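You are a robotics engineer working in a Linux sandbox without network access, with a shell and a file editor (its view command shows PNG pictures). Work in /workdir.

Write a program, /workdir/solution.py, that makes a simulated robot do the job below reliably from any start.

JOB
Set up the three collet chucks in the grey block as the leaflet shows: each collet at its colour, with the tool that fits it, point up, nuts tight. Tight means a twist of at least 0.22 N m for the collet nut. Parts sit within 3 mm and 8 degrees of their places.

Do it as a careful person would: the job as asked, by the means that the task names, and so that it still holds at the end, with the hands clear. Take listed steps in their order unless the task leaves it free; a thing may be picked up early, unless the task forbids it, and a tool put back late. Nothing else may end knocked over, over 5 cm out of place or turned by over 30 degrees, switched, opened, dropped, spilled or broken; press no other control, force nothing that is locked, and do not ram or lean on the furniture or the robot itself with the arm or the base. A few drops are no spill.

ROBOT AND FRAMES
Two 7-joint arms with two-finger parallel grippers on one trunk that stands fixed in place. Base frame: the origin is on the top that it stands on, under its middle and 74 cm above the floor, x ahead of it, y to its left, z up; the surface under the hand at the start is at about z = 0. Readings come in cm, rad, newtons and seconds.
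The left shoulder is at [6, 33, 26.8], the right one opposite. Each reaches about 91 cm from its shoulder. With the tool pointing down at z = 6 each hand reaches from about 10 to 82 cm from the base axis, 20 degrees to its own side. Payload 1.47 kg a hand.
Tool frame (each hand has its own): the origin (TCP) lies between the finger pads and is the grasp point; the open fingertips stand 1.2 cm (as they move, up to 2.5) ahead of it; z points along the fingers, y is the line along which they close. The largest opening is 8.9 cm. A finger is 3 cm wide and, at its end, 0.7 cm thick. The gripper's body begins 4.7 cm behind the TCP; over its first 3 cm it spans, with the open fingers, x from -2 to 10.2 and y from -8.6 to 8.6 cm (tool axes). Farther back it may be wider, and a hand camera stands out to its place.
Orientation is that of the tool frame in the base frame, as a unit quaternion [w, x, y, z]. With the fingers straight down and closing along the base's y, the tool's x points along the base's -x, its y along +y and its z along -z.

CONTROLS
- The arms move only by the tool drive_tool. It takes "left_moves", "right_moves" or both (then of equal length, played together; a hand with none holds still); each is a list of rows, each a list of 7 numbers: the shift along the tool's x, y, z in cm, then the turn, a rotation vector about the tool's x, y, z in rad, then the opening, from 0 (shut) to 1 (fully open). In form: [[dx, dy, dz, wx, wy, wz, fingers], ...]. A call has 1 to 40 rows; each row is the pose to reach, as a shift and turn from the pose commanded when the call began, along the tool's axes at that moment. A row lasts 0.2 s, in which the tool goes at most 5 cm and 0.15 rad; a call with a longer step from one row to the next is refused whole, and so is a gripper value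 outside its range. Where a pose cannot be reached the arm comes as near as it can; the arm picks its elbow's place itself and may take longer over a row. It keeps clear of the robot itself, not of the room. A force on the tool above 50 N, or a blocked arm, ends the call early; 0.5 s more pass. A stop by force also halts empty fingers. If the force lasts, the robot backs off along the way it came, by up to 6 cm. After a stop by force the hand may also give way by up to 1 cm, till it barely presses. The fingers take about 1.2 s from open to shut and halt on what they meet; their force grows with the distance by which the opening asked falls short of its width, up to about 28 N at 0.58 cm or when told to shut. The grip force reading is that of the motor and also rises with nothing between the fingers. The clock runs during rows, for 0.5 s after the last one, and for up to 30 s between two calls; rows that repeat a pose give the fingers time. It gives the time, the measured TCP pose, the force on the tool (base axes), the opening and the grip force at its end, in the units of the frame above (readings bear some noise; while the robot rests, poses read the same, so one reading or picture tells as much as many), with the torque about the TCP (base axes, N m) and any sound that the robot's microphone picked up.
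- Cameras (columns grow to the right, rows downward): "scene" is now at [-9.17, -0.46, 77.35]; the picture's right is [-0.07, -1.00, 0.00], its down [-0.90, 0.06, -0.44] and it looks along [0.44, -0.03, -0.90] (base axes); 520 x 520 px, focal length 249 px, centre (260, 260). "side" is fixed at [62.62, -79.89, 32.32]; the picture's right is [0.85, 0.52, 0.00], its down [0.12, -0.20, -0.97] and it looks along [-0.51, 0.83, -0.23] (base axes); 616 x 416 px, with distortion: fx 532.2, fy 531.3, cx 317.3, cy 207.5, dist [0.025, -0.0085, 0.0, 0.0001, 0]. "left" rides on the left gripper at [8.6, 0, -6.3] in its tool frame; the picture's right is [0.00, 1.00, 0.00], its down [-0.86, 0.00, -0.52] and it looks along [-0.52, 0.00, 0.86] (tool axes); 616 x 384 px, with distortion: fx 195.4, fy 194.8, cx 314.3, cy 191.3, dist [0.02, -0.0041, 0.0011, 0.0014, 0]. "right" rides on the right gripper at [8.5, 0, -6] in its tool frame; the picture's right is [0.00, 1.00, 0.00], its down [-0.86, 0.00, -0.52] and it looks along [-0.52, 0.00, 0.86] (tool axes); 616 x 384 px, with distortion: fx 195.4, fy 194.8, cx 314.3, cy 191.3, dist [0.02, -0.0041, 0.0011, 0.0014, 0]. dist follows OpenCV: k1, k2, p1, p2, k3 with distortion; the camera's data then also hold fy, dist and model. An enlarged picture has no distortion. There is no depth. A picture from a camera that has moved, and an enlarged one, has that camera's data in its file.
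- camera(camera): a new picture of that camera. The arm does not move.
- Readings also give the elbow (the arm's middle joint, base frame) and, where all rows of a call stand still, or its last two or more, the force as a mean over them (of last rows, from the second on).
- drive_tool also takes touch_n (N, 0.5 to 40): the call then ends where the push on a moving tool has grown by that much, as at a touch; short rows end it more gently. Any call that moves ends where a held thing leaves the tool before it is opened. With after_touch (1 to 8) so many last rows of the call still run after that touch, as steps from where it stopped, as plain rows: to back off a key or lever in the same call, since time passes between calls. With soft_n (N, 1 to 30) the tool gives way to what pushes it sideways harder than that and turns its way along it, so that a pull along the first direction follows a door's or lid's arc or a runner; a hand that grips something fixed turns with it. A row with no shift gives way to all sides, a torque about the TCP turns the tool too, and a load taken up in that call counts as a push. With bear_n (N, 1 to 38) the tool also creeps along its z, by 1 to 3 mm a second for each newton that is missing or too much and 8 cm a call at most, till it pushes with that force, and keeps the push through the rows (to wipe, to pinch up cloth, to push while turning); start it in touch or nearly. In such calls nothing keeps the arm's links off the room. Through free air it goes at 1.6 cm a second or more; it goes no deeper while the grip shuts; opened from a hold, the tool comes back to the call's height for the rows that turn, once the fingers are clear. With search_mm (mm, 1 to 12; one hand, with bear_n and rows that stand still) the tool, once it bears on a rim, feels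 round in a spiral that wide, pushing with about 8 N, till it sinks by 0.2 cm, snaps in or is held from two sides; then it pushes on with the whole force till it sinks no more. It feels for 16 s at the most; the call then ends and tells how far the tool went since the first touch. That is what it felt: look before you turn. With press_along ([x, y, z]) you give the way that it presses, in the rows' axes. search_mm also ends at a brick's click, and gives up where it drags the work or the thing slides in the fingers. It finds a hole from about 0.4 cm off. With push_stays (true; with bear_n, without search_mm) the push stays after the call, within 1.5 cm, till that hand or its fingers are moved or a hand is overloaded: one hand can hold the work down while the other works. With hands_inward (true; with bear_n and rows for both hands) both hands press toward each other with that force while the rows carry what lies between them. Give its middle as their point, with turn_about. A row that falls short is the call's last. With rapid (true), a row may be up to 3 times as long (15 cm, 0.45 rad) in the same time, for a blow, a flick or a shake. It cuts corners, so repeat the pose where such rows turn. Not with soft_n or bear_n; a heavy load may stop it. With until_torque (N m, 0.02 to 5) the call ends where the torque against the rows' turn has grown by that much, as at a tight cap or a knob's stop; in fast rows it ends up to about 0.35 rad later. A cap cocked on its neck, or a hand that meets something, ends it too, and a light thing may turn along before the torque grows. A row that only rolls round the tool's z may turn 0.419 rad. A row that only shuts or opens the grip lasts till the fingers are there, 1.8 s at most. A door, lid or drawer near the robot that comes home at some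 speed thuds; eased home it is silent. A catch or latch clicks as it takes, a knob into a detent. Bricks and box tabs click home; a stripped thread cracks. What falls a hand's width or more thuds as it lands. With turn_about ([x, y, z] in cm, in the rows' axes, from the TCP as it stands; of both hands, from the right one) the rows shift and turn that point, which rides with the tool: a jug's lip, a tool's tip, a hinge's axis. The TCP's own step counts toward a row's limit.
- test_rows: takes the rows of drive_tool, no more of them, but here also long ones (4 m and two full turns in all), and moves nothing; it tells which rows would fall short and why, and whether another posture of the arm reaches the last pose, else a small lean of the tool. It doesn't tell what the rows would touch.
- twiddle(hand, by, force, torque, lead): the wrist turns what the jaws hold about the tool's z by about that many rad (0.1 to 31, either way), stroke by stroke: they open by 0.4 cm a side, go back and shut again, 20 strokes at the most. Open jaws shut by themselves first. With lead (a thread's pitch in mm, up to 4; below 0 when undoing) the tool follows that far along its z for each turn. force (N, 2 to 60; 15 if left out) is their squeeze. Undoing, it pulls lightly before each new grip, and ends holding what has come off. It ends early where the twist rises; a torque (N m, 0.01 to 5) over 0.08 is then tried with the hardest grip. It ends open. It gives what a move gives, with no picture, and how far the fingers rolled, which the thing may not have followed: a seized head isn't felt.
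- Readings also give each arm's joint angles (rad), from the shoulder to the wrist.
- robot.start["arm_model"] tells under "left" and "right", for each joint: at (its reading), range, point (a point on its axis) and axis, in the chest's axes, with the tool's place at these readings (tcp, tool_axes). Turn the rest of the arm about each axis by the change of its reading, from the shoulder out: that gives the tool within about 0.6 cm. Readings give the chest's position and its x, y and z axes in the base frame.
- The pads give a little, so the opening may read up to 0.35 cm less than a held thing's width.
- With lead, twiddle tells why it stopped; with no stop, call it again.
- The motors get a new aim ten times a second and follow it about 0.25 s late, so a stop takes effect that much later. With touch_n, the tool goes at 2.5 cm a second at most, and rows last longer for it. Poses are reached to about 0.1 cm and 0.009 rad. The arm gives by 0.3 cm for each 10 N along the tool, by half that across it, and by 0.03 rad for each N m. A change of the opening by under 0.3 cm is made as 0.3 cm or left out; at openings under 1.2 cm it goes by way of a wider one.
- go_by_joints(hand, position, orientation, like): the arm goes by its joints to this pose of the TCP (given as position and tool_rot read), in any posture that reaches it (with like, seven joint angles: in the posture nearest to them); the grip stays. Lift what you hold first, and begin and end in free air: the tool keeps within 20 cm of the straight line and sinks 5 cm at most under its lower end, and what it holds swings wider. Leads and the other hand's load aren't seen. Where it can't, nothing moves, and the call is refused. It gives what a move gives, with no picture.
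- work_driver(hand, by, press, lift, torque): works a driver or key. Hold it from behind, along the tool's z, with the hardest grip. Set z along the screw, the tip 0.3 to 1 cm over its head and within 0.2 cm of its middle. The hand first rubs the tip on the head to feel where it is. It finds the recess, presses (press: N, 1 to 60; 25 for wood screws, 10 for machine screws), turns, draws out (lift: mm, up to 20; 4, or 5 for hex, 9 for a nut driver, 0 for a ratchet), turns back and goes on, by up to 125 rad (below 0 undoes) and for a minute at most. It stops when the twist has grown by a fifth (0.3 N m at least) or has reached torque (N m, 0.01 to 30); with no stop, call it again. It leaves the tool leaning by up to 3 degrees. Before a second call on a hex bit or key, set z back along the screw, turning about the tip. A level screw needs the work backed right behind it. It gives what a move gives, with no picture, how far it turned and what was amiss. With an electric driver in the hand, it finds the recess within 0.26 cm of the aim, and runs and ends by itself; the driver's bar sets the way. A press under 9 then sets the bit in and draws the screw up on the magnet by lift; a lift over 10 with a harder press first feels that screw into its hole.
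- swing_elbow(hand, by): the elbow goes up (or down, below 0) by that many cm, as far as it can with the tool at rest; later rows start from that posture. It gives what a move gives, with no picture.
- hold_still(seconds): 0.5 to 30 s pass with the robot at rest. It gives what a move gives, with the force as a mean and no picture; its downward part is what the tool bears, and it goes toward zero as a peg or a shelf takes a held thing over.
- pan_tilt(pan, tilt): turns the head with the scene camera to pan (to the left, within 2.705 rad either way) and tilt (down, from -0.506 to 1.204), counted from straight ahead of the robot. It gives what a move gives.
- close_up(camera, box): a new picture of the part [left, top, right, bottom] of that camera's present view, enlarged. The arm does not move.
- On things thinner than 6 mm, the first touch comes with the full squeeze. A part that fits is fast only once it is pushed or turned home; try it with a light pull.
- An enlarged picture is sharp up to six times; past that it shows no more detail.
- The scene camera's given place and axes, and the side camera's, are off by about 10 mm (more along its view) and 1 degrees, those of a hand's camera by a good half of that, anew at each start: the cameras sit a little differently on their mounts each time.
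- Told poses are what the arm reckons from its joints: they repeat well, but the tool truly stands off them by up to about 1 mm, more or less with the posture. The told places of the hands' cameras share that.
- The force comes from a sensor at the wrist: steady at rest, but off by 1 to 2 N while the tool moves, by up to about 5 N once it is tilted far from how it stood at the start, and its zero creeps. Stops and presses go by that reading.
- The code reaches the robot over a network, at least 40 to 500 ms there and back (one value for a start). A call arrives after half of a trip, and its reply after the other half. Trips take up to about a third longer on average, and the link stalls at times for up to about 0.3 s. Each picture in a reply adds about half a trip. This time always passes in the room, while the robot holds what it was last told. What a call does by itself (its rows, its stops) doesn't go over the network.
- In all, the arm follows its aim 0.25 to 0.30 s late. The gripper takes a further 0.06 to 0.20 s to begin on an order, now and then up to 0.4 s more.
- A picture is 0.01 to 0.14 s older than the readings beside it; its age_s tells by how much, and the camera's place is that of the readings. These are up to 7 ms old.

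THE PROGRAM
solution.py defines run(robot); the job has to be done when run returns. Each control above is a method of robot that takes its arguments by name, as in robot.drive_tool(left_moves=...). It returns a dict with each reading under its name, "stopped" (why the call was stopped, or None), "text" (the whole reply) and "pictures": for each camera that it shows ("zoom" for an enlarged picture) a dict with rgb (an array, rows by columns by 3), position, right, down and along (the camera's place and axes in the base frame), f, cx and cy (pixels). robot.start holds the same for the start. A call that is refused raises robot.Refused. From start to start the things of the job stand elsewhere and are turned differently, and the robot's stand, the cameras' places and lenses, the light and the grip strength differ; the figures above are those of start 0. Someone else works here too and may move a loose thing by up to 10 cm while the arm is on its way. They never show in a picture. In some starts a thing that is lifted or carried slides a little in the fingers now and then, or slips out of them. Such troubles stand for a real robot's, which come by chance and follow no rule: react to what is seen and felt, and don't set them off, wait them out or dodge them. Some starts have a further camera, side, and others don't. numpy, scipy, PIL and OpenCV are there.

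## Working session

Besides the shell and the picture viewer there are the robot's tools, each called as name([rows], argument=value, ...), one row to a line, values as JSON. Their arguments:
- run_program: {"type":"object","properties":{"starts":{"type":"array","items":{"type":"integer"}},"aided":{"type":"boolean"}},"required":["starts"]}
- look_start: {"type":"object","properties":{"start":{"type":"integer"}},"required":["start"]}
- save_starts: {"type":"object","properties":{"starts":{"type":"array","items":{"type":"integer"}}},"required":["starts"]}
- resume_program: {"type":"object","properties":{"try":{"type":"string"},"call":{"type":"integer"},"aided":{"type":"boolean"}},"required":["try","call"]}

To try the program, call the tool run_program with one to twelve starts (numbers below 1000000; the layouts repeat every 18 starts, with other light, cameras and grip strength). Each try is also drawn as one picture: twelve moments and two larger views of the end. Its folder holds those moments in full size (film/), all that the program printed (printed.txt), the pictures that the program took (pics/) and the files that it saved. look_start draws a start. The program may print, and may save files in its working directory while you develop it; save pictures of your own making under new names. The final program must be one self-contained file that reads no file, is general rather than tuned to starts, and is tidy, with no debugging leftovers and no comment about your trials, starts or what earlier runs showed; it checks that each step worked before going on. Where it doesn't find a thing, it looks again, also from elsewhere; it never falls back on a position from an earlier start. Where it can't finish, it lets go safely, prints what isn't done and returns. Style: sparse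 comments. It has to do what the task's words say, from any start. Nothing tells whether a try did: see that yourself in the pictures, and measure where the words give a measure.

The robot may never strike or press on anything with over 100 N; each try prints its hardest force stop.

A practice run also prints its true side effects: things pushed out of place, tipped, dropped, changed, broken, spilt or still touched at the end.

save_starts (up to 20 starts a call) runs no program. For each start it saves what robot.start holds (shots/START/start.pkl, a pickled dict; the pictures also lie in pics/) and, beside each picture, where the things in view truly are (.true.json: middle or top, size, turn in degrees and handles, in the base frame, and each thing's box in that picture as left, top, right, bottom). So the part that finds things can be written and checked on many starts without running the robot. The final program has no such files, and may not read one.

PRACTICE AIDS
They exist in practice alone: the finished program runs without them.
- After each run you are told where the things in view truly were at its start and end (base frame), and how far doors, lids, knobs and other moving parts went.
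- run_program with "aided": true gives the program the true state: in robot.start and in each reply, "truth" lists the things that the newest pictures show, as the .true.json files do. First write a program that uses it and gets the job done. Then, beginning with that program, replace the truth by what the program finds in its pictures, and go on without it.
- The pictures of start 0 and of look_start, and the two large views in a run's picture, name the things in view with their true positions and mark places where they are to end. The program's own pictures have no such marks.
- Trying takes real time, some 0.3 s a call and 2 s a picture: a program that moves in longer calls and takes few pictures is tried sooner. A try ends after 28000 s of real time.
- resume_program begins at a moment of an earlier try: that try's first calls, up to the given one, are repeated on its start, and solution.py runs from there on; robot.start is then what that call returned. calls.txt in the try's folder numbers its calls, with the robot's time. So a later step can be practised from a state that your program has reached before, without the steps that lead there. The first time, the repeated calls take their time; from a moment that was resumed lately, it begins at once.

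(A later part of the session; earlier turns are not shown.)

```bash
cd /workdir; sed -n 1,340p src/h_job.py
```

```text
# ---------------------------------------------------------------- planning looks and grips

AIRSPACE = 10.0  # hands travel above this, since loose things may have been moved
PLAY = 1.6  # how much wider than a part the fingers open
GRID = np.stack(np.meshgrid(np.arange(-8, 73, 4), np.arange(-96, 97, 4), [0], indexing="ij"), -1)[:, :, 0].astype(float)
NUT_TIGHT = 9.57

# seat and entry: heights of the part's foot when it is home and when it begins to go in; drop: how far it may fall home
Part = namedtuple("Part", "shape seat entry drop")
# the fingers end at low along the part, which is that wide between the levels in span
Hold = namedtuple("Hold", "cost low span width pitches")


class Socket:
    """One place in the grey block, with the parts that go there in their order."""

    def __init__(self, k):
        self.name, self.y = ("red", "blue", "yellow")[k], SOCKETS[k]
        self.parts = [Part(CHUCK, 0.62, BLOCK_TOP, 1.5), Part(COLLETS[k], 7.85, 10.22, 1.2),
                      Part(TOOLS[k], 6.6, 11.25, 3.0), Part(NUT, 10.06, 15.4, 1.0)]
        self.filled, self.tight, self.stack, self.vain_searches = 0, False, None, 0

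    part = property(lambda self: self.parts[self.filled])

    def shape(self):
        """What shows of the parts that are in."""
        chuck, collet, tool, nut = self.parts
        shown = [(part.shape, part.seat, part.entry) for part in self.parts[:self.filled]]
        if self.filled == 4:
            foot = NUT_TIGHT if self.tight else nut.seat
            shown = [shown[0], (NUT, foot, 0), (tool.shape, tool.seat, foot + NUT.length)]
        return Shape("stack", DARK, [(material, corners + foot * Z, normal) for shape, foot, level in shown
                                     for material, corners, normal in shape.above(level - foot)])


def look_routes(hand, point, distance, radius, solids, slant):
    """Poses from which the hand's camera sees the point, best at that slant (degrees) from the vertical."""
    routes = []
    angles = (15, 15), (30, 30), (0, 12), (0, 30), (30, 12), (45, 25), (45, 10), (-15, 30), (-30, 25)
    for yaw, (pitch, off), stretch in itertools.product(range(0, 360, 30), angles, (1, 1.25, 1.6)):
        R = facing(rad(yaw), rad(pitch))
        eye = point - stretch * distance * R @ (-np.sin(rad(off)), 0, np.cos(rad(off)))
        cost = abs(abs(off - pitch) - slant) / 15 + abs(pitch) / 90 + 3 * (stretch - 1)
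        routes.append(Route(cost, [pose(eye - R @ hand.camera.mount[:3, 3], R)], tag=eye))
    spots = point + 0.6 * radius * np.array([0 * X, 0 * X, X, Y, -X, -Y]) + Z
    sights = np.array([np.linspace(route.tag, spots, 14, axis=1)[:, :-2] for route in routes])
    hidden = clearance(sights, 0.8, solids + hand.arm(1) + hand.other.body() + POLE) < 0
    return [route.dearer(4 * share) for route, share in zip(routes, hidden.mean(1))]


def lean(T):
    """The angle between the fingers and straight down."""
    return angle_between(T[:3, 2], -Z)


def pitch_of(axis):
    """The pitch of a hand that holds a part upright whose axis, in the tool frame, is this."""
    return np.arctan2(axis[0], -axis[2])


def descent(cost, G, width, load=EMPTY, rise=0.0, tag=None, way=Z, play=PLAY):
    """The route that comes down from the airspace to G, straight or along a slanting way."""
    rise = max(rise, AIRSPACE + 1.4 - lowest_point(G, width, load))
    return Route(cost, [shifted(G, way / way[2] * rise), G], width + play, tag)


def holds(shape, lying, cramped=False):
    usual, square = (0, 15, 30, 40, 50, 60), (75, 90)
    if shape is CHUCK and lying:
        return [Hold(0, 4.6, (4.8, 6.7), 4.5, (30, 40, 50, 60, 80)), Hold(1, 1.6, (3.6, 4.8), 3.1, (70, 80, 90)),
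                Hold(1, 7.2, (6.7, 9.4), 3.05, (30, 45, 60) * cramped)]
    if shape is CHUCK:
        return [Hold(0, 6.9, (6.7, 9.4), 3.05, usual)]
    if shape is NUT:
        return [Hold(0, 0.2 if lying else 0.5, (0, 1.8), 3.7, usual + square * lying)]
    if shape in TOOLS and lying:
        return [Hold(abs(low - 3.8) / 2, low, (0, 8.4), 2 * shape.radius, square + (30, 45, 60) * cramped)
                for low in (3.8, 2.2, 5.4, 7)[:4 if cramped else 2]]
    if shape in TOOLS:
        return [Hold(0, 5.5, (0, 8.4), 2 * shape.radius, usual)]
    return [Hold(0, 1.4 if lying else 2.2, (0.7, 3.4), 1.95, usual + square * lying),
            Hold(2, None, (0.7, 3.4), 1.95, (30, 40, 50, 60) * (cramped and not lying))]


def grip_pose(R, foot, axis, hold, floor=0.0):
    """The tool pose, turned as R, that holds a part so. With no low, the pads' upper corners pinch its top."""
    pitch = pitch_of(R.T @ axis)
    side, sin, cos = 1 if pitch >= 0 else -1, abs(np.sin(pitch)), np.cos(pitch)
    low, inset = hold.low, np.interp(np.degrees(abs(pitch)), (0, 15, 55, 90), (1.5, 1.05, 0, -1))
    if low is None:
        low, inset = hold.span[1] - 0.6 - 3 * sin, 3 * cos - 0.45
    tip = tip_reach(hold.width)
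    G = pose(foot + axis * low - R @ (side * (inset * cos - 1.5), 0, tip + inset * sin), R)
    corners = [(x, y, tip) for x in (-1.5, 1.5) for y in (-hold.width / 2 - PLAY, hold.width / 2 + PLAY)]
    return shifted(G, Z * max(0, floor + 0.15 - apply(G, corners)[:, 2].min()))


def grip_routes(thing, cramped):
    """Routes down to the grips on a thing, with the holds as tags. For a cramped place there are awkward ones too."""
    shape, floor = thing.shape, apply(thing.T, thing.shape.corners)[:, 2].min()
    lying, inverted = bool(abs(thing.axis[2]) < 0.7), thing.axis[2] < -0.7
    ends = [(thing.T[:3, 3], thing.axis), (apply(thing.T, Z * shape.length), -thing.axis)]
    rolls = (0, 12, -12, 24, -24)[:5 if shape is CHUCK or cramped and shape not in TOOLS else 1]
    yaws = [half + roll for half in (0, 180) for roll in rolls] if lying else range(0, 360, 15)
    asides = (0, 0.7, -0.7)[:3 if cramped and thing.upright else 1]
    routes = []
    for (foot, axis), hold in itertools.product(ends if lying and cramped and shape is not CHUCK else [ends[int(inverted)]],
                                                holds(shape, lying, cramped)):
        frame = rot(Z * bearing(axis)) @ rot(Y * angle_between(Z, axis)) if lying else np.eye(3)
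        levels = np.linspace(*hold.span, 60)
        for yaw, pitch, aside in itertools.product(yaws, {*hold.pitches, *-np.array(hold.pitches)}, asides):
            if aside and (abs(pitch) > 30 or hold.low is None):
                continue
            G = grip_pose(frame @ facing(rad(yaw), rad(pitch)), foot + aside * heading(rad(yaw)), axis, hold, floor)
            x, _, z = apply(inverse(G), foot + levels[:, None] * axis).T - np.array([[0], [0], [tip_reach(hold.width)]])
            contact = np.ptp(hold.span) * ((np.abs(x) < 1.5 - abs(aside) / 2) & (z < 0) & (z > -3.5)).mean()
            if lean(G) < rad(62) and contact > 0.4 and not (inverted and abs(pitch) < 30):
                leans = np.abs([np.degrees(lean(G)), 90 - abs(pitch) if inverted else pitch])
                cost = hold.cost + leans.sum() / 90 + (leans ** 2).sum() / 5000
                cost += 2 * max(0, 1.2 - contact) + 3 * abs(G[2, 1]) + abs(aside)
                for slant in (0, 0.7)[:1 + int(cramped and lean(G) > 0.4 and floor < 0.2)]:
                    way = Z + slant * unit(-G[:3, 2] * (1, 1, 0))
                    way -= (way @ G[:3, 1]) * G[:3, 1]
                    if hand_gap(np.array([shifted(G, way * k) for k in range(4)]), thing.solids(0), hold.width + 0.5).min() > 0:
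                        routes += [descent(cost + slant + 2 * (PLAY - play), G, hold.width, shape.balls(inverse(G) @ thing.T),
                                           tag=hold, way=way, play=play) for play in (PLAY, 0.7)[:1 + cramped]]
    return routes


def drag_routes(thing, solids, awkwardness):
    """Routes that set the shut fingertips on a part and draw it to a handier place, a lying one lengthwise."""
    balls, corners = thing.shape.balls(thing.T), apply(thing.T, thing.shape.corners)
    crest = corners[corners[:, 2] > corners[:, 2].max() - 0.08]
    crest = (crest.min(0) + crest.max(0)) / 2
    lying, pulls = abs(thing.axis[2]) < 0.7, []
    for angle, length in itertools.product(rad(range(0, 360, 30)), (4, 8, 12)):
        pull = length * heading(bearing(thing.axis) + angle)
        gaps = clearance(balls[:, :3] + np.linspace(0, pull, 9)[:, None], balls[:, 3], solids, 8).clip(max=8)
        if gaps.min() > min(gaps[0], 0.3) - 0.2:
            cost = length / 8 + (8 - gaps[-1]) / 2 + 3 * lying * abs(np.sin(angle))
            pulls.append((cost + awkwardness(thing.middle + pull) - awkwardness(thing.middle), pull))
    routes = []
    for (cost, pull), yaw, pitch in itertools.product(sorted(pulls, key=lambda pull: pull[0])[:8], range(0, 360, 30), (0, 25, 45, 60, -30)):
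        R = facing(rad(yaw), rad(pitch))
        G = pose(crest - R @ (-1.5 * np.sign(pitch), 0, tip_reach(0)), R)
        routes.append(Route(cost + abs(pitch) / 45, descent(0, G, 0).poses + [shifted(G, pull)], 0))
    return routes


def likeliest_grip(believed, seen, length, eye, pivot):
    """Weighs a part's pose as seen from the eye against no slip, a slide, a tilt about the pivot, or both."""
    ends, across, centre = np.outer((0, length), Z), pivot[:3, 1], pivot[:3, 3]
    axis = believed[:3, 2]
    aside = np.cross(across, axis)
    model, observed = [], []
    for before, after in zip(apply(believed, ends), apply(seen, ends)):
        ray = unit(before - eye)
        for sense in (np.cross(across, ray) / 0.08, ray / 0.35):
            model.append(np.array([aside, axis, np.cross(across, before - centre)]) @ sense)
            observed.append((after - before) @ sense)
    model, options = np.array(model), []
    for odds, spread in ((0.8, (0.06, 0.08, 0.006)), (0.08, (0.06, 0.6, 0.006)), (0.08, (0.06, 0.08, 0.15)), (0.04, (0.4, 0.6, 0.25))):
        prior = np.diag(spread) ** 2
        scatter = model @ prior @ model.T + np.eye(4)
        weighted = np.linalg.solve(scatter, observed)
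        options.append((np.log(odds) - (weighted @ observed + np.linalg.slogdet(scatter)[1]) / 2, prior @ model.T @ weighted))
    p = max(options, key=lambda option: option[0])[1]
    spin = rotvec(seen[:3, :3] @ believed[:3, :3].T) @ axis
    T = turned(turned(believed, 0.5 * spin * axis, believed[:3, 3]), across * p[2], centre)
    return shifted(T, p[0] * aside + p[1] * axis)


# ---------------------------------------------------------------- the job

class Job:
    def __init__(self, robot):
        readings = dict(robot.start)
        left, right = self.hands = [Hand(robot, name, readings) for name in ("left", "right")]
        left.other, right.other = right, left
        self.world, self.sockets = World(), [Socket(k) for k in range(3)]
        self.hand, self.parked, self.way_up = right, [], Z
        self.stands = POLE + left.chain.column + right.chain.column
        self.eyes, self.slants = deque(maxlen=8), itertools.cycle((0, 20, 0, 35, 20))
        self.taken_from, self.failed_grips = None, []
        self.bare = np.zeros(GRID.shape[:2], np.float32)

    def do(self):
        self.search(lambda: not any(self.world.missing(shape) for shape in self.world.due), None, 10)
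        if not self.world.every(BLOCK):
            raise Trouble("the grey block was not found")
        for stage in range(4):
            for socket in self.sockets * 3:
                if socket.filled == stage:
                    self.fill(socket)
                if socket.filled == 4 and not socket.tight:
                    self.tighten(socket)
            for socket in self.sockets:
                if socket.filled == stage:
                    raise Trouble(f"the {socket.part.shape.name} could not be set in at {socket.name}")

    def undone(self):
        return ([f"{part.shape.name} at {socket.name}" for socket in self.sockets for part in socket.parts[socket.filled:]]
                + [f"tightening at {socket.name}" for socket in self.sockets if not socket.tight])

    # -- getting about

    def obstacles(self, *left_out):
        wall = [Solid(pose(self.world.centre + (66, 0, 50)), (20, 150, 60))]
        unseen = [Solid(pose((68, 0, 13)), (22, 90, 14))] if self.world.missing(LEAFLET) else []
        return self.world.solids(self.hand.held, *left_out) + wall + unseen

    def airspace(self, *left_out):
        return self.obstacles(*left_out) + [Solid(pose((35, 0, 0)), (45, 90, AIRSPACE))]

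    def hands_for(self, *points):
        """The hands that reach the first point, the best for all the points first."""
        def radii(hand):
            return norm((np.array(points) - hand.chain.base)[:, :2], axis=1)

        def cost(hand):
            return (np.maximum(0, 20 - radii(hand)) + np.maximum(0, radii(hand) - 52)).sum() + 4 * (hand is not self.hand)

        return sorted([hand for hand in self.hands if radii(hand)[0] < 76], key=cost)

    def awkwardness(self, spots, hand):
        """The cost of leaving a part at these spots for that hand: too near its base, too far, or at the bench's edge."""
        radius = norm((spots - hand.chain.base)[..., :2], axis=-1)
        return (np.maximum(0, 28 - radius) / 5 + np.maximum(0, radius - 50) / 8
                + np.maximum(0, 22 - self.world.inset(spots)) / 4)

    def park(self, hand):
        side = np.sign(hand.chain.base[1])
        routes = [Route(0.05 * (x - 8), [pose((x, side * 68, 32), facing(rad(yaw)))]) for x in (8, 20) for yaw in (0, 180, 90, -90)]
        if hand not in self.parked and hand.go(routes, self.airspace()):
            self.parked.append(hand)

    def use(self, hand):
        self.park(hand.other)
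        self.hand, self.parked = hand, [h for h in self.parked if h is not hand]

    def rise(self, by=0.0):
        """Takes the hand up into the airspace the way it came down."""
        hand, way, self.way_up = self.hand, self.way_up, Z
        by = max(by, AIRSPACE + 1.4 - lowest_point(hand.aim, hand.width, hand.load))
        if by > 0.2:
            hand.drive(paced(hand.aim, [shifted(hand.aim, way * by)], step=1.4))

    # -- looking

    def look(self, point, distance, radius, slant=0, hands=None):
        for hand in hands or self.hands_for(point):
            self.use(hand)
            routes = [route.dearer(1.5 * sum(norm(route.tag - eye) < 11 for eye in self.eyes))
                      for route in look_routes(hand, point, distance, radius, self.world.solids(), slant)]
            if hand.go(routes, self.airspace()):
                if not hand.camera.calibrated:
                    hand.camera.calibrate(point)
                if hand.opening < 1:
                    hand.set_gap(OPENING)
                view = hand.camera.take(around(point, radius))
                self.eyes.append(view.T[:3, 3])
                return view
        return None

    def employ(self, hand, point):
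        """Takes up work near that point with a hand whose camera has been calibrated."""
        self.use(hand)
        for _ in range(3):
            if not hand.camera.calibrated:
                self.look(point * (1, 1, 0), 38, 17, hands=[hand])

    def search(self, done, near, looks):
        """Looks over the bench until done() holds: widely or, with a point given, most closely round that."""
        world, wide = self.world, near is None
        reach = np.min([norm(GRID - hand.chain.base, axis=-1) for hand in self.hands], 0)
        unseen = 1.0 * (reach < 76) * (clearance(GRID[:, :, None] + Z, 0, self.stands) > 0)
        for k in range(looks):
            if done():
                break
            away = norm((GRID - (world.centre if wide else near))[..., :2], axis=-1) / (48 if wide else 20)
            odds = unseen * (world.inset(GRID) > 0) / (1 + away ** 2) ** 2
            point = GRID.reshape(-1, 3)[cv2.GaussianBlur(odds, (0, 0), 3, borderType=cv2.BORDER_CONSTANT).argmax()]
            view = self.look(point, 42 if wide else 36, 22 if wide else 17, next(self.slants) if k > 2 else 0)
            unseen *= np.where(norm(GRID - point, axis=-1) < 14, 0.5, 1)
            if view:
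                world.observe(view)
                clear = np.where(world.backdrop(view) == TABLE, view.likeness[TABLE], ~view.blocked)
                clear = cv2.blur(clear.astype(np.float32), (25, 25))
                uv = view.project(GRID + 2 * Z)
                aside = norm((GRID - view.T[:3, 3])[..., :2], axis=-1)
                plain = view.inside(uv, 20) & (lookup(clear, uv) > 0.8) & (aside < 36)
                unseen *= np.where(plain, np.where(aside < 6, 0.3, 0.06), 1)
                self.bare[plain] = 1
        return done()

    def seat_pose(self, socket, z):
        base = socket.stack.T if socket.stack else self.world.every(BLOCK)[0].T @ pose((0, socket.y, 0))
        return shifted(base, Z * z)

    def locate(self, socket, view):
        """Fits what the socket's next part goes into, and trusts the picture across its rays only."""
        target, frame = socket.stack or self.world.every(BLOCK)[0], self.seat_pose(socket, 0)
        masks = self.world.masks(view, target)
        T, support = fit_pose(view, target.shape, [target.T], frame, (0.3, 0.3, 0, 0, 0, 0.02, 0), 0.45, masks)
        if support > 0.45:
            mouth = frame[:3, 3] + Z * apply(target.T, target.shape.corners)[:, 2].max()
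            shift, ray = apply(T @ inverse(target.T), mouth) - mouth, unit(mouth - view.T[:3, 3])
            target.T, target.error = shifted(T, -(ray @ shift) * ray * (1, 1, 0)), 0.1

    # -- taking up and setting down

    def candidates(self, socket):
        """The parts that could go into the socket next, the one to take first at the front."""
        seat = self.seat_pose(socket, 0)[:3, 3]
        things = [t for t in self.world.every(socket.part.shape) if t.holder is socket or t.holder not in self.sockets]
        return sorted(things, key=lambda t: (t.holder is not socket, t.upright, norm(t.middle - seat)))

    def approach(self, socket):
        """Brings a hand over a part that the socket needs next. Gives the part and the route down to it."""
        world, shape, seat = self.world, socket.part.shape, self.seat_pose(socket, 0)[:3, 3]
        if not self.search(lambda: self.candidates(socket), world.last_seen.get(shape, seat), 18):
            world.doubted, socket.vain_searches = [], socket.vain_searches + 1
            world.expect_in_rack(shape, True)
            raise Trouble(f"the {shape.name} was not found")
        things = self.candidates(socket)
        hopeful = [t for t in things if sum(norm((G[:3, 3] - t.middle)[:2]) < 5 for G in self.failed_grips) < 4]
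        for cramped, direct, thing in itertools.product((False, True), (True, False), hopeful):
            near = self.obstacles(thing)
            routes = [route.dearer(2 * sum(norm(route.poses[1] - G) < 1 for G in self.failed_grips))
                      for route in grip_routes(thing, cramped) if hand_gap(route.poses[1], near, route.width) > 0]

            def onward(plan):
                grip = inverse(plan.route.poses[1]) @ thing.T
                stance = Stance(plan.route.poses[0], plan.q, plan.route.tag.width, shape.balls(grip))
                ends = (self.seat_routes(socket, grip, stance.width) if direct else
                        self.rest_routes(socket, thing, grip, stance.width))
                plans = Planner(self.hand, stance, self.airspace(thing), near).plans(ends, batch=6, effort=7)
                return next((plan.cost for plan in plans), np.inf)
```

```bash
cd /workdir; sed -n 340,680p src/h_job.py
```

```text
                return next((plan.cost for plan in plans), np.inf)

            for hand in self.hands_for(thing.middle, seat) if routes else []:
                self.employ(hand, thing.middle)
                route = hand.go(routes, self.airspace(), near, onward)
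                if route:
                    hand.set_gap(route.width)
                    return thing, route
        self.failed_grips = []
        for thing in things:
            if thing.error > 0.2:
                self.look_closely(thing)
            elif thing in world.things and thing.holder is not socket and not self.drag(thing):
                world.forget(thing)
        raise Trouble(f"the {shape.name} could not be gripped where it was")

    def look_closely(self, thing):
        view = self.look(thing.middle, 21, 11)
        if view:
            self.world.observe(view)
        thing.error = 0.2

    def drag(self, thing):
        """Draws a low part out of a cramped place with the fingertips. Tells whether it did."""
        near = self.obstacles(thing)
        low = np.ptp(apply(thing.T, thing.shape.corners)[:, 2]) < 6
        for hand in self.hands_for(thing.middle) if low else []:
            self.employ(hand, thing.middle)
            routes = drag_routes(thing, near + self.stands, lambda spot: self.awkwardness(spot, hand))
            route = hand.go(routes, self.airspace(), near)
            if route:
                _, start, end = route.poses
                pull = (end - start)[:3, 3]
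                hand.set_gap(0)
                hand.feel(shifted(start, 1.5 * Z), shifted(start, -0.5 * Z), step=0.35, touch=3)
                touched = abs(hand.aim[2, 3] - start[2, 3]) < 0.4
                if touched:
                    hand.drive(between(hand.aim, shifted(hand.aim, pull), 0.35, 1), bear_n=5, press_along=hand.downward)
                    thing.T, thing.error = shifted(thing.T, pull), 2
                self.rise()
                self.look_closely(thing)
                return touched
        return False

    def pick(self, socket):
        """Takes up the socket's next part."""
        thing, route = self.approach(socket)
        hand, world, shape, hold = self.hand, self.world, thing.shape, route.tag
        G, planned = route.poses[1], thing.T
        if thing.holder is not socket:
            world.observe(hand.camera.take(around(thing.middle, 10)))
            thing = min(self.candidates(socket), key=lambda t: norm(t.middle - thing.middle), default=None)
            G = self.regripped(G, planned, thing)
        self.failed_grips.append(G)
        way = (route.poses[0] - route.poses[1])[:3, 3]
        self.way_up = way = way / way[2]
        above = way * max(0, apply(thing.T, shape.corners)[:, 2].max() + 2 - lowest_point(G, route.width))
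        if not hand.feel(shifted(G, way * (hand.aim[2, 3] - G[2, 3])), shifted(G, above)):
            raise Trouble(f"something is in the way to the {shape.name}")
        if thing.holder is not socket:
            planned = thing.T
            view = hand.camera.take(around(thing.middle, shape.span + 1))
            fitted = thing.holder or thing
            if world.refine(fitted, view, 0.35) < 0.5 and world.refine(fitted, view, 0.7) < 0.45:
                world.forget(fitted)
                raise Trouble(f"the {shape.name} is not where it was")
            if shape is CHUCK and not thing.upright:
                thing.T = spun_to_slots(view, thing.T)
            G = self.regripped(G, planned, thing)
        flat = shape in TOOLS and not thing.upright
        hand.feel(shifted(G, above), shifted(G, -0.35 * flat * Z), step=0.35, touch=3)
        if hand.aim[2, 3] > G[2, 3] + 0.3:
            raise Trouble(f"the fingers met something at the {shape.name}")

        hand.set_gap(0)
        world.expect_in_rack(shape, False)
        if not -0.45 < hand.width - hold.width < 0.3:
            hand.set_gap(route.width + 1)
            world.forget(thing)
            raise Trouble(f"the fingers did not close on the {shape.name}")
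        grip = inverse(hand.T) @ thing.T
        centre = apply(grip, Z * np.mean(hold.span))
        hand.hold(thing, shifted(turned(grip, swing(grip[:3, 2], unit(grip[:3, 2] * (1, 0, 1))), centre), -Y * centre[1]))
        self.taken_from, self.failed_grips = hand.aim, []
        self.rise()

    def regripped(self, G, planned, thing):
        """The grip G, planned for the thing at another pose, moved along with it."""
        if thing:
            middle = apply(planned, thing.shape.middle)
            turn = swing(planned[:3, 2], thing.axis)
            G = shifted(turned(G, Z * turn[2], middle), thing.middle - middle)
            if norm(thing.middle - middle) < 1.5 and norm(turn) < 0.25 and hand_gap(G, self.obstacles(thing), self.hand.width) > -0.1:
                return G
        raise Trouble("a part has been moved")

    def measure_grip(self, view):
        """Finds how the held part sits between the fingers."""
        hand, shape, believed = self.hand, self.hand.held.shape, self.hand.held.T
        near_half = Shape("fingers", DARK, [(m, np.maximum(c, (0, -99, -99)), n) for m, c, n in fingers_shape(hand.width).pieces], [None])
        hidden = cv2.dilate(near_half.paint(view.linkage().astype(np.uint8), view, hand.T, 1), np.ones((7, 7))) > 0
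        masks = self.world.backdrop(view, hand.held), hidden
        ends = apply(inverse(hand.T) @ believed, np.linspace(0, shape.length, 30)[:, None] * Z)
        pivot = hand.T @ pose(ends[norm(ends - Z * (tip_reach(hand.width) - 1.2), axis=1).argmin()])
        slips = itertools.product((0, 0.45, 0.9, 1.35, -0.45), (0, *np.outer((0.1, 0.2, 0.33, 0.5, 0.7), (1, -1)).ravel()))
        starts = [turned(shifted(believed, -Z * slide), pivot[:3, 1] * tilt, pivot[:3, 3])
                  for slide, tilt in sorted(slips, key=lambda slip: abs(slip[0] - 0.2) + 5 * abs(slip[1]))]
        spread = 0.2, 0.05, 0.3, 0.01, 0.05, 0.01, 0.05 * (shape is CHUCK)
        T, support = fit_pose(view, shape, starts[:1], pivot, spread, 0.3, masks, even=True)
        if support < 0.8:
            slipped = fit_pose(view, shape, starts[1:], pivot, spread, 0.3, masks, enough=0.8, even=True)
            T, support = slipped if slipped[1] > support + 0.08 else (T, support)
        tilt = angle_between(T[:3, 2], believed[:3, 2])
        if support > 0.55 + 0.3 * tilt:
            if tilt < 0.3:
                T = likeliest_grip(believed, T, shape.length, view.T[:3, 3], pivot)
            hand.hold(hand.held, inverse(hand.T) @ T)

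    def let_go(self):
        thing = self.hand.disown()
        self.hand.set_gap(self.hand.width + PLAY)
        return thing

    def rest_routes(self, socket, thing, grip, width):
        """Routes that stand or lay a held thing on a free spot from which it can be taken to the socket."""
        shape, spots, seat = thing.shape, GRID.reshape(-1, 3), self.seat_pose(socket, 0)[:3, 3]
        solids = self.obstacles(thing) + self.stands
        cost = (np.maximum(0, 7 + shape.span - clearance(spots[:, None] + Z, 0, solids, 13)) / 2
                + norm(spots - seat, axis=1) / 30 + 9 * (1 - cv2.blur(self.bare, (3, 3)).ravel())
                + sum(self.awkwardness(spots, hand) for hand in (self.hand, self.hands_for(seat)[0])))
        stances = ([(0, 80), (0, -80), (0, 0)] if shape is CHUCK else [(0, 90), (0, -90), (3, 60), (3, -60)] if shape in TOOLS
                   else [(0, 0), (3, 90), (3, -90)])
        routes = []
        for k, (extra, tilt), yaw in itertools.product(np.argsort(cost)[:5], stances, range(0, 360, 45)):
            T = shape.settled(pose(turn=facing(rad(yaw), pitch_of(grip[:3, 2]) + rad(tilt))) @ grip)
            T = shifted(T, spots[k] - apply(T, shape.middle) * (1, 1, 0))
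            G = T @ inverse(grip)
            if lean(G) < rad(63):
                wrists = spots[k] + np.outer((8, 16), unit(T[:3, 2] + Z)) + 3 * Z
                extra += max(0, 5 - clearance(wrists, 5, solids))
                G = shifted(G, Z * max(0, 0.3 - lowest_point(G, width)))
                routes.append(descent(cost[k] - cost.min() + extra + lean(G), G, width, shape.balls(grip)))
        return routes

    def free_hand(self, socket):
        """Gets the hand empty and into the airspace. What it holds is set down, or else put back."""
        hand = self.hand
        self.rise()
        if hand.held:
            self.measure_grip(hand.camera.take(apply(hand.held.T, hand.held.shape.corners)))
            routes = self.rest_routes(socket, hand.held, hand.grip, hand.width)
            route = hand.go(routes + [descent(9, self.taken_from, hand.width, hand.load)], self.airspace(), self.obstacles())
            hand.feel(shifted(route.poses[1], -Z) if route else shifted(hand.aim, -Z * hand.aim[2, 3]), step=0.35, touch=3)
            thing = self.let_go()
            thing.T, thing.error = thing.shape.settled(thing.T, self.world.berth(thing.shape, thing.T)[0]), 0.7
            self.rise()

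    # -- putting in

    def seat_routes(self, socket, grip, width):
        """Routes that bring a part with that grip to its seat; their tags are its spins. A chuck's slots should meet the keys."""
        shape, seat, entry, drop = socket.part
        return [descent(2.5 * (shape is CHUCK and spin % 180 > 0), self.seat_pose(socket, seat + drop) @ pose(turn=turn) @ inverse(grip),
                        width, shape.balls(grip), entry + 3.5 - seat - drop, turn)
                for spin in range(0, 360, 15) for turn in [rot(Z * rad(spin))]]

    def insert(self, socket):
        """Lowers the held part into its place and lets go of it. Tells whether it was felt to be home."""
        hand, part = self.hand, socket.part
        for _ in range(4):
            route = hand.go(self.seat_routes(socket, hand.grip, hand.width), self.airspace(), self.obstacles())
            if not route:
                raise Trouble(f"the {part.shape.name} has to be taken anew for the {socket.name} place")
            mouth = self.seat_pose(socket, part.entry)[:3, 3]
            view = hand.camera.take(np.vstack([apply(hand.held.T, part.shape.corners + 0.5 * Z), around(mouth, 1.5),
                                               around(mouth * (1, 1, 0) + 7 * Z, 3.5)]))
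            self.measure_grip(view)
            self.locate(socket, view)
            G = self.seat_pose(socket, part.seat) @ pose(turn=route.tag) @ inverse(hand.grip)
            off = inverse(route.poses[1]) @ shifted(G, Z * part.drop)
            if norm(off[:3, 3]) < 1.2 and norm(rotvec(off[:3, :3])) < 0.1:
                short = self.lower(socket, G, keyed=part.shape is CHUCK and abs(route.tag[0, 1]) < 0.1 and hand.width < 4)
                if short < part.drop + 0.3:
                    self.let_go().holder = socket
                    self.rise(min(8, part.shape.length + 1.5) if part.shape is not NUT else 8)
                    return abs(short) < 0.25
                self.rise(part.entry + 3 - hand.held.T[2, 3])
        raise Trouble(f"the {part.shape.name} does not go in at {socket.name}")

    def lower(self, socket, G, keyed):
        """Feels the held part down to its seat at G. Gives how far above the seat it stays; infinite if it slid off aside."""
        hand, part = self.hand, socket.part

        def short():
            return hand.held.T[2, 3] - part.seat

        def over(T, rise=0.0):
            return shifted(T, Z * (hand.aim[2, 3] - T[2, 3] + rise))

        hand.feel(over(G), shifted(G, -Z * 0.6), step=0.3)
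        if short() > part.drop + 0.3 and short() < part.entry - part.seat + 0.6:
            hand.drive([hand.aim] * 3, bear_n=6, search_mm=4, press_along=hand.downward)
            if norm((hand.aim - G)[:2, 3]) > 0.65:
                return np.inf
        for angle in (3, -3, 6, -6) if keyed else ():
            if 0.68 < short() < 1.1:
                again = turned(G, Z * rad(angle), self.seat_pose(socket, 0)[:3, 3])
                hand.drive(paced(hand.aim, [over(hand.aim, 0.8), over(again, 0.8)], 0.6, 0.05))
                hand.feel(shifted(again, -Z * 0.6), step=0.25)
        return short()

    def sight(self, socket, part, view, felt_home):
        """Where a picture shows the part standing in the socket, and how well it bears that out."""
        shape, seat = part.shape, self.seat_pose(socket, part.seat)
        top = shape.cut({CHUCK: 4.75, NUT: 0}.get(shape, shape.length - 1.2))
        rises = [0] if felt_home else (0, 0.83) if shape is CHUCK else np.arange(0, part.entry - part.seat, 0.5)
        thing = next((t for t in self.world.every(shape) if t.holder is socket), None) or Thing(shape, seat)
        spread = 0.04, 0.04, 0.03 if felt_home else 0.3, 0, 0, 0, 0.1 * (shape is CHUCK)
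        T, support = fit_pose(view, top, [shifted(seat, Z * z) for z in rises], seat, spread, 0.25, self.world.masks(view, thing), 0.8)
        return spun_to_slots(view, T) if shape is CHUCK and T[2, 3] > part.seat + 0.25 else T, support

    def examine(self, socket, part, felt_home=False):
        """Looks at a part in the socket, from elsewhere too unless it is plainly home. Gives its pose, or None."""
        top = self.seat_pose(socket, part.seat + part.shape.length)[:3, 3]
        best = None, 0.5
        for k in range(4):
            view = self.look(top - Z, 21, 6, 50) if k else self.hand.camera.take(np.vstack([around(top - z * Z, 3.2) for z in (0, 3)]))
            if view:
                T, support = self.sight(socket, part, view, felt_home and k < 2)
                if support > 0.6 and T[2, 3] < part.seat + 0.25:
                    return T
                best = max(best, (T, support), key=lambda seen: seen[1])
                if k and best[1] > 0.6 and (part.shape is CHUCK or k > 1):
                    break
        return best[0]

    def confirm(self, socket, felt_home):
        """Checks that the socket's next part is home, and counts it as done."""
        part, world = socket.part, self.world
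        T = self.examine(socket, part, felt_home)
        world.things = [t for t in world.things if not (t.shape is part.shape and t.holder is socket)]
        if T is None:
            world.last_seen[part.shape] = self.seat_pose(socket, 0)[:3, 3]
            raise Trouble(f"the {part.shape.name} is not in its place")
        if T[2, 3] > part.seat + 0.25:
            world.things.append(Thing(part.shape, T, holder=socket))
            raise Trouble(f"the {part.shape.name} stands too high")
        world.due[part.shape] -= 1
        socket.filled, socket.vain_searches = socket.filled + 1, 0
        if socket.stack:
            socket.stack.shape = socket.shape()
        else:
            socket.stack = Thing(socket.shape(), self.seat_pose(socket, 0), holder=socket)
            world.things.append(socket.stack)

    def fill(self, socket):
        """Tries to get the socket's next part seated."""
        fell_there, self.world.doubted = False, []
        for _ in range(7):
            if socket.vain_searches > 3:
                break
            try:
                self.free_hand(socket)
                if fell_there:
                    fell_there = False
                    return self.confirm(socket, False)
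                self.pick(socket)
                return self.confirm(socket, self.insert(socket))
            except Trouble as trouble:
                print(f"{socket.name}: {trouble}")
                if isinstance(trouble, Lost):
                    fell_there = norm((trouble.thing.middle - self.seat_pose(socket, 0)[:3, 3])[:2]) < 3
                    self.give_up_on(trouble.thing)

    def give_up_on(self, thing):
        """Takes note of a part that has slipped out, and gets the hand clear of it."""
        world = self.world
        world.forget(thing)
        world.fallen.add(thing.shape)
        world.expect_in_rack(thing.shape, any(norm((rack.middle - thing.middle)[:2]) < 6 for rack in world.every(RACK)))
        self.hand.set_gap(OPENING / 2)
        self.rise(5)
        self.hand.rest(2)

    def twist(self, socket, by):
        """Grips the socket's nut and turns it on or, below 0, back. Tells whether it has come tight."""
        nut, hold = socket.parts[3], holds(NUT, False)[0]
        seat = self.seat_pose(socket, nut.seat)[:3, 3]
        routes = [descent(0, grip_pose(facing(rad(yaw)), seat, Z, hold), hold.width, rise=7.5) for yaw in range(0, 360, 15)]
        for hand in self.hands_for(seat):
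            self.employ(hand, seat)
            route = hand.go(routes, self.airspace(), self.obstacles(socket.stack))
            if route:
                break
        else:
            raise Trouble(f"the nut at {socket.name} is out of reach")
        hand.set_gap(route.width)
        self.locate(socket, hand.camera.take(np.vstack([around(seat + z * Z, 3) for z in (-3.5, 3)])))
        off, why = self.seat_pose(socket, nut.seat)[:3, 3] - seat, None
        if hand.feel(*[shifted(T, off) for T in route.poses]):
            for _ in range(3 if by > 0 else 1):
                why = why or hand.call("twiddle", hand=hand.name, by=by, force=25, torque=0.35, lead=1.5 * np.sign(by))["stopped"]
                hand.aim = hand.T
            hand.set_gap(route.width)
        self.rise(7.5)
        return "torque asked for" in (why or "")

    def tighten(self, socket):
        """Tries to run the nut down and twist it tight. One that binds too high is backed off."""
        for _ in range(2):
            try:
                self.rise()
                if self.twist(socket, 25):
                    T = self.examine(socket, socket.parts[3]._replace(seat=NUT_TIGHT))
                    socket.tight = T is not None and T[2, 3] < NUT_TIGHT + 0.3
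                    if socket.tight:
                        socket.stack.shape = socket.shape()
                        return
                    self.twist(socket, -10)
            except Trouble as trouble:
                print(f"{socket.name}: {trouble}")

    def withdraw(self):
        """Sets down what is still held, and takes both hands clear."""
        socket = next((socket for socket in self.sockets if not socket.tight), self.sockets[0])
        for step, argument in [(self.free_hand, socket)] * 2 + [(self.park, self.hand), (self.park, self.hand.other)]:
            try:
                step(argument)
            except (Trouble, self.hand.robot.Refused) as trouble:
                print(f"While withdrawing: {trouble}.")


def run(robot):
    job = Job(robot)
    try:
        job.do()
    except (Trouble, robot.Refused) as trouble:
        print(f"Stopped: {trouble}.")
    job.withdraw()
    print("Not done: " + ", ".join(job.undone()) + "." if job.undone() else "All three chucks are set up.")
```

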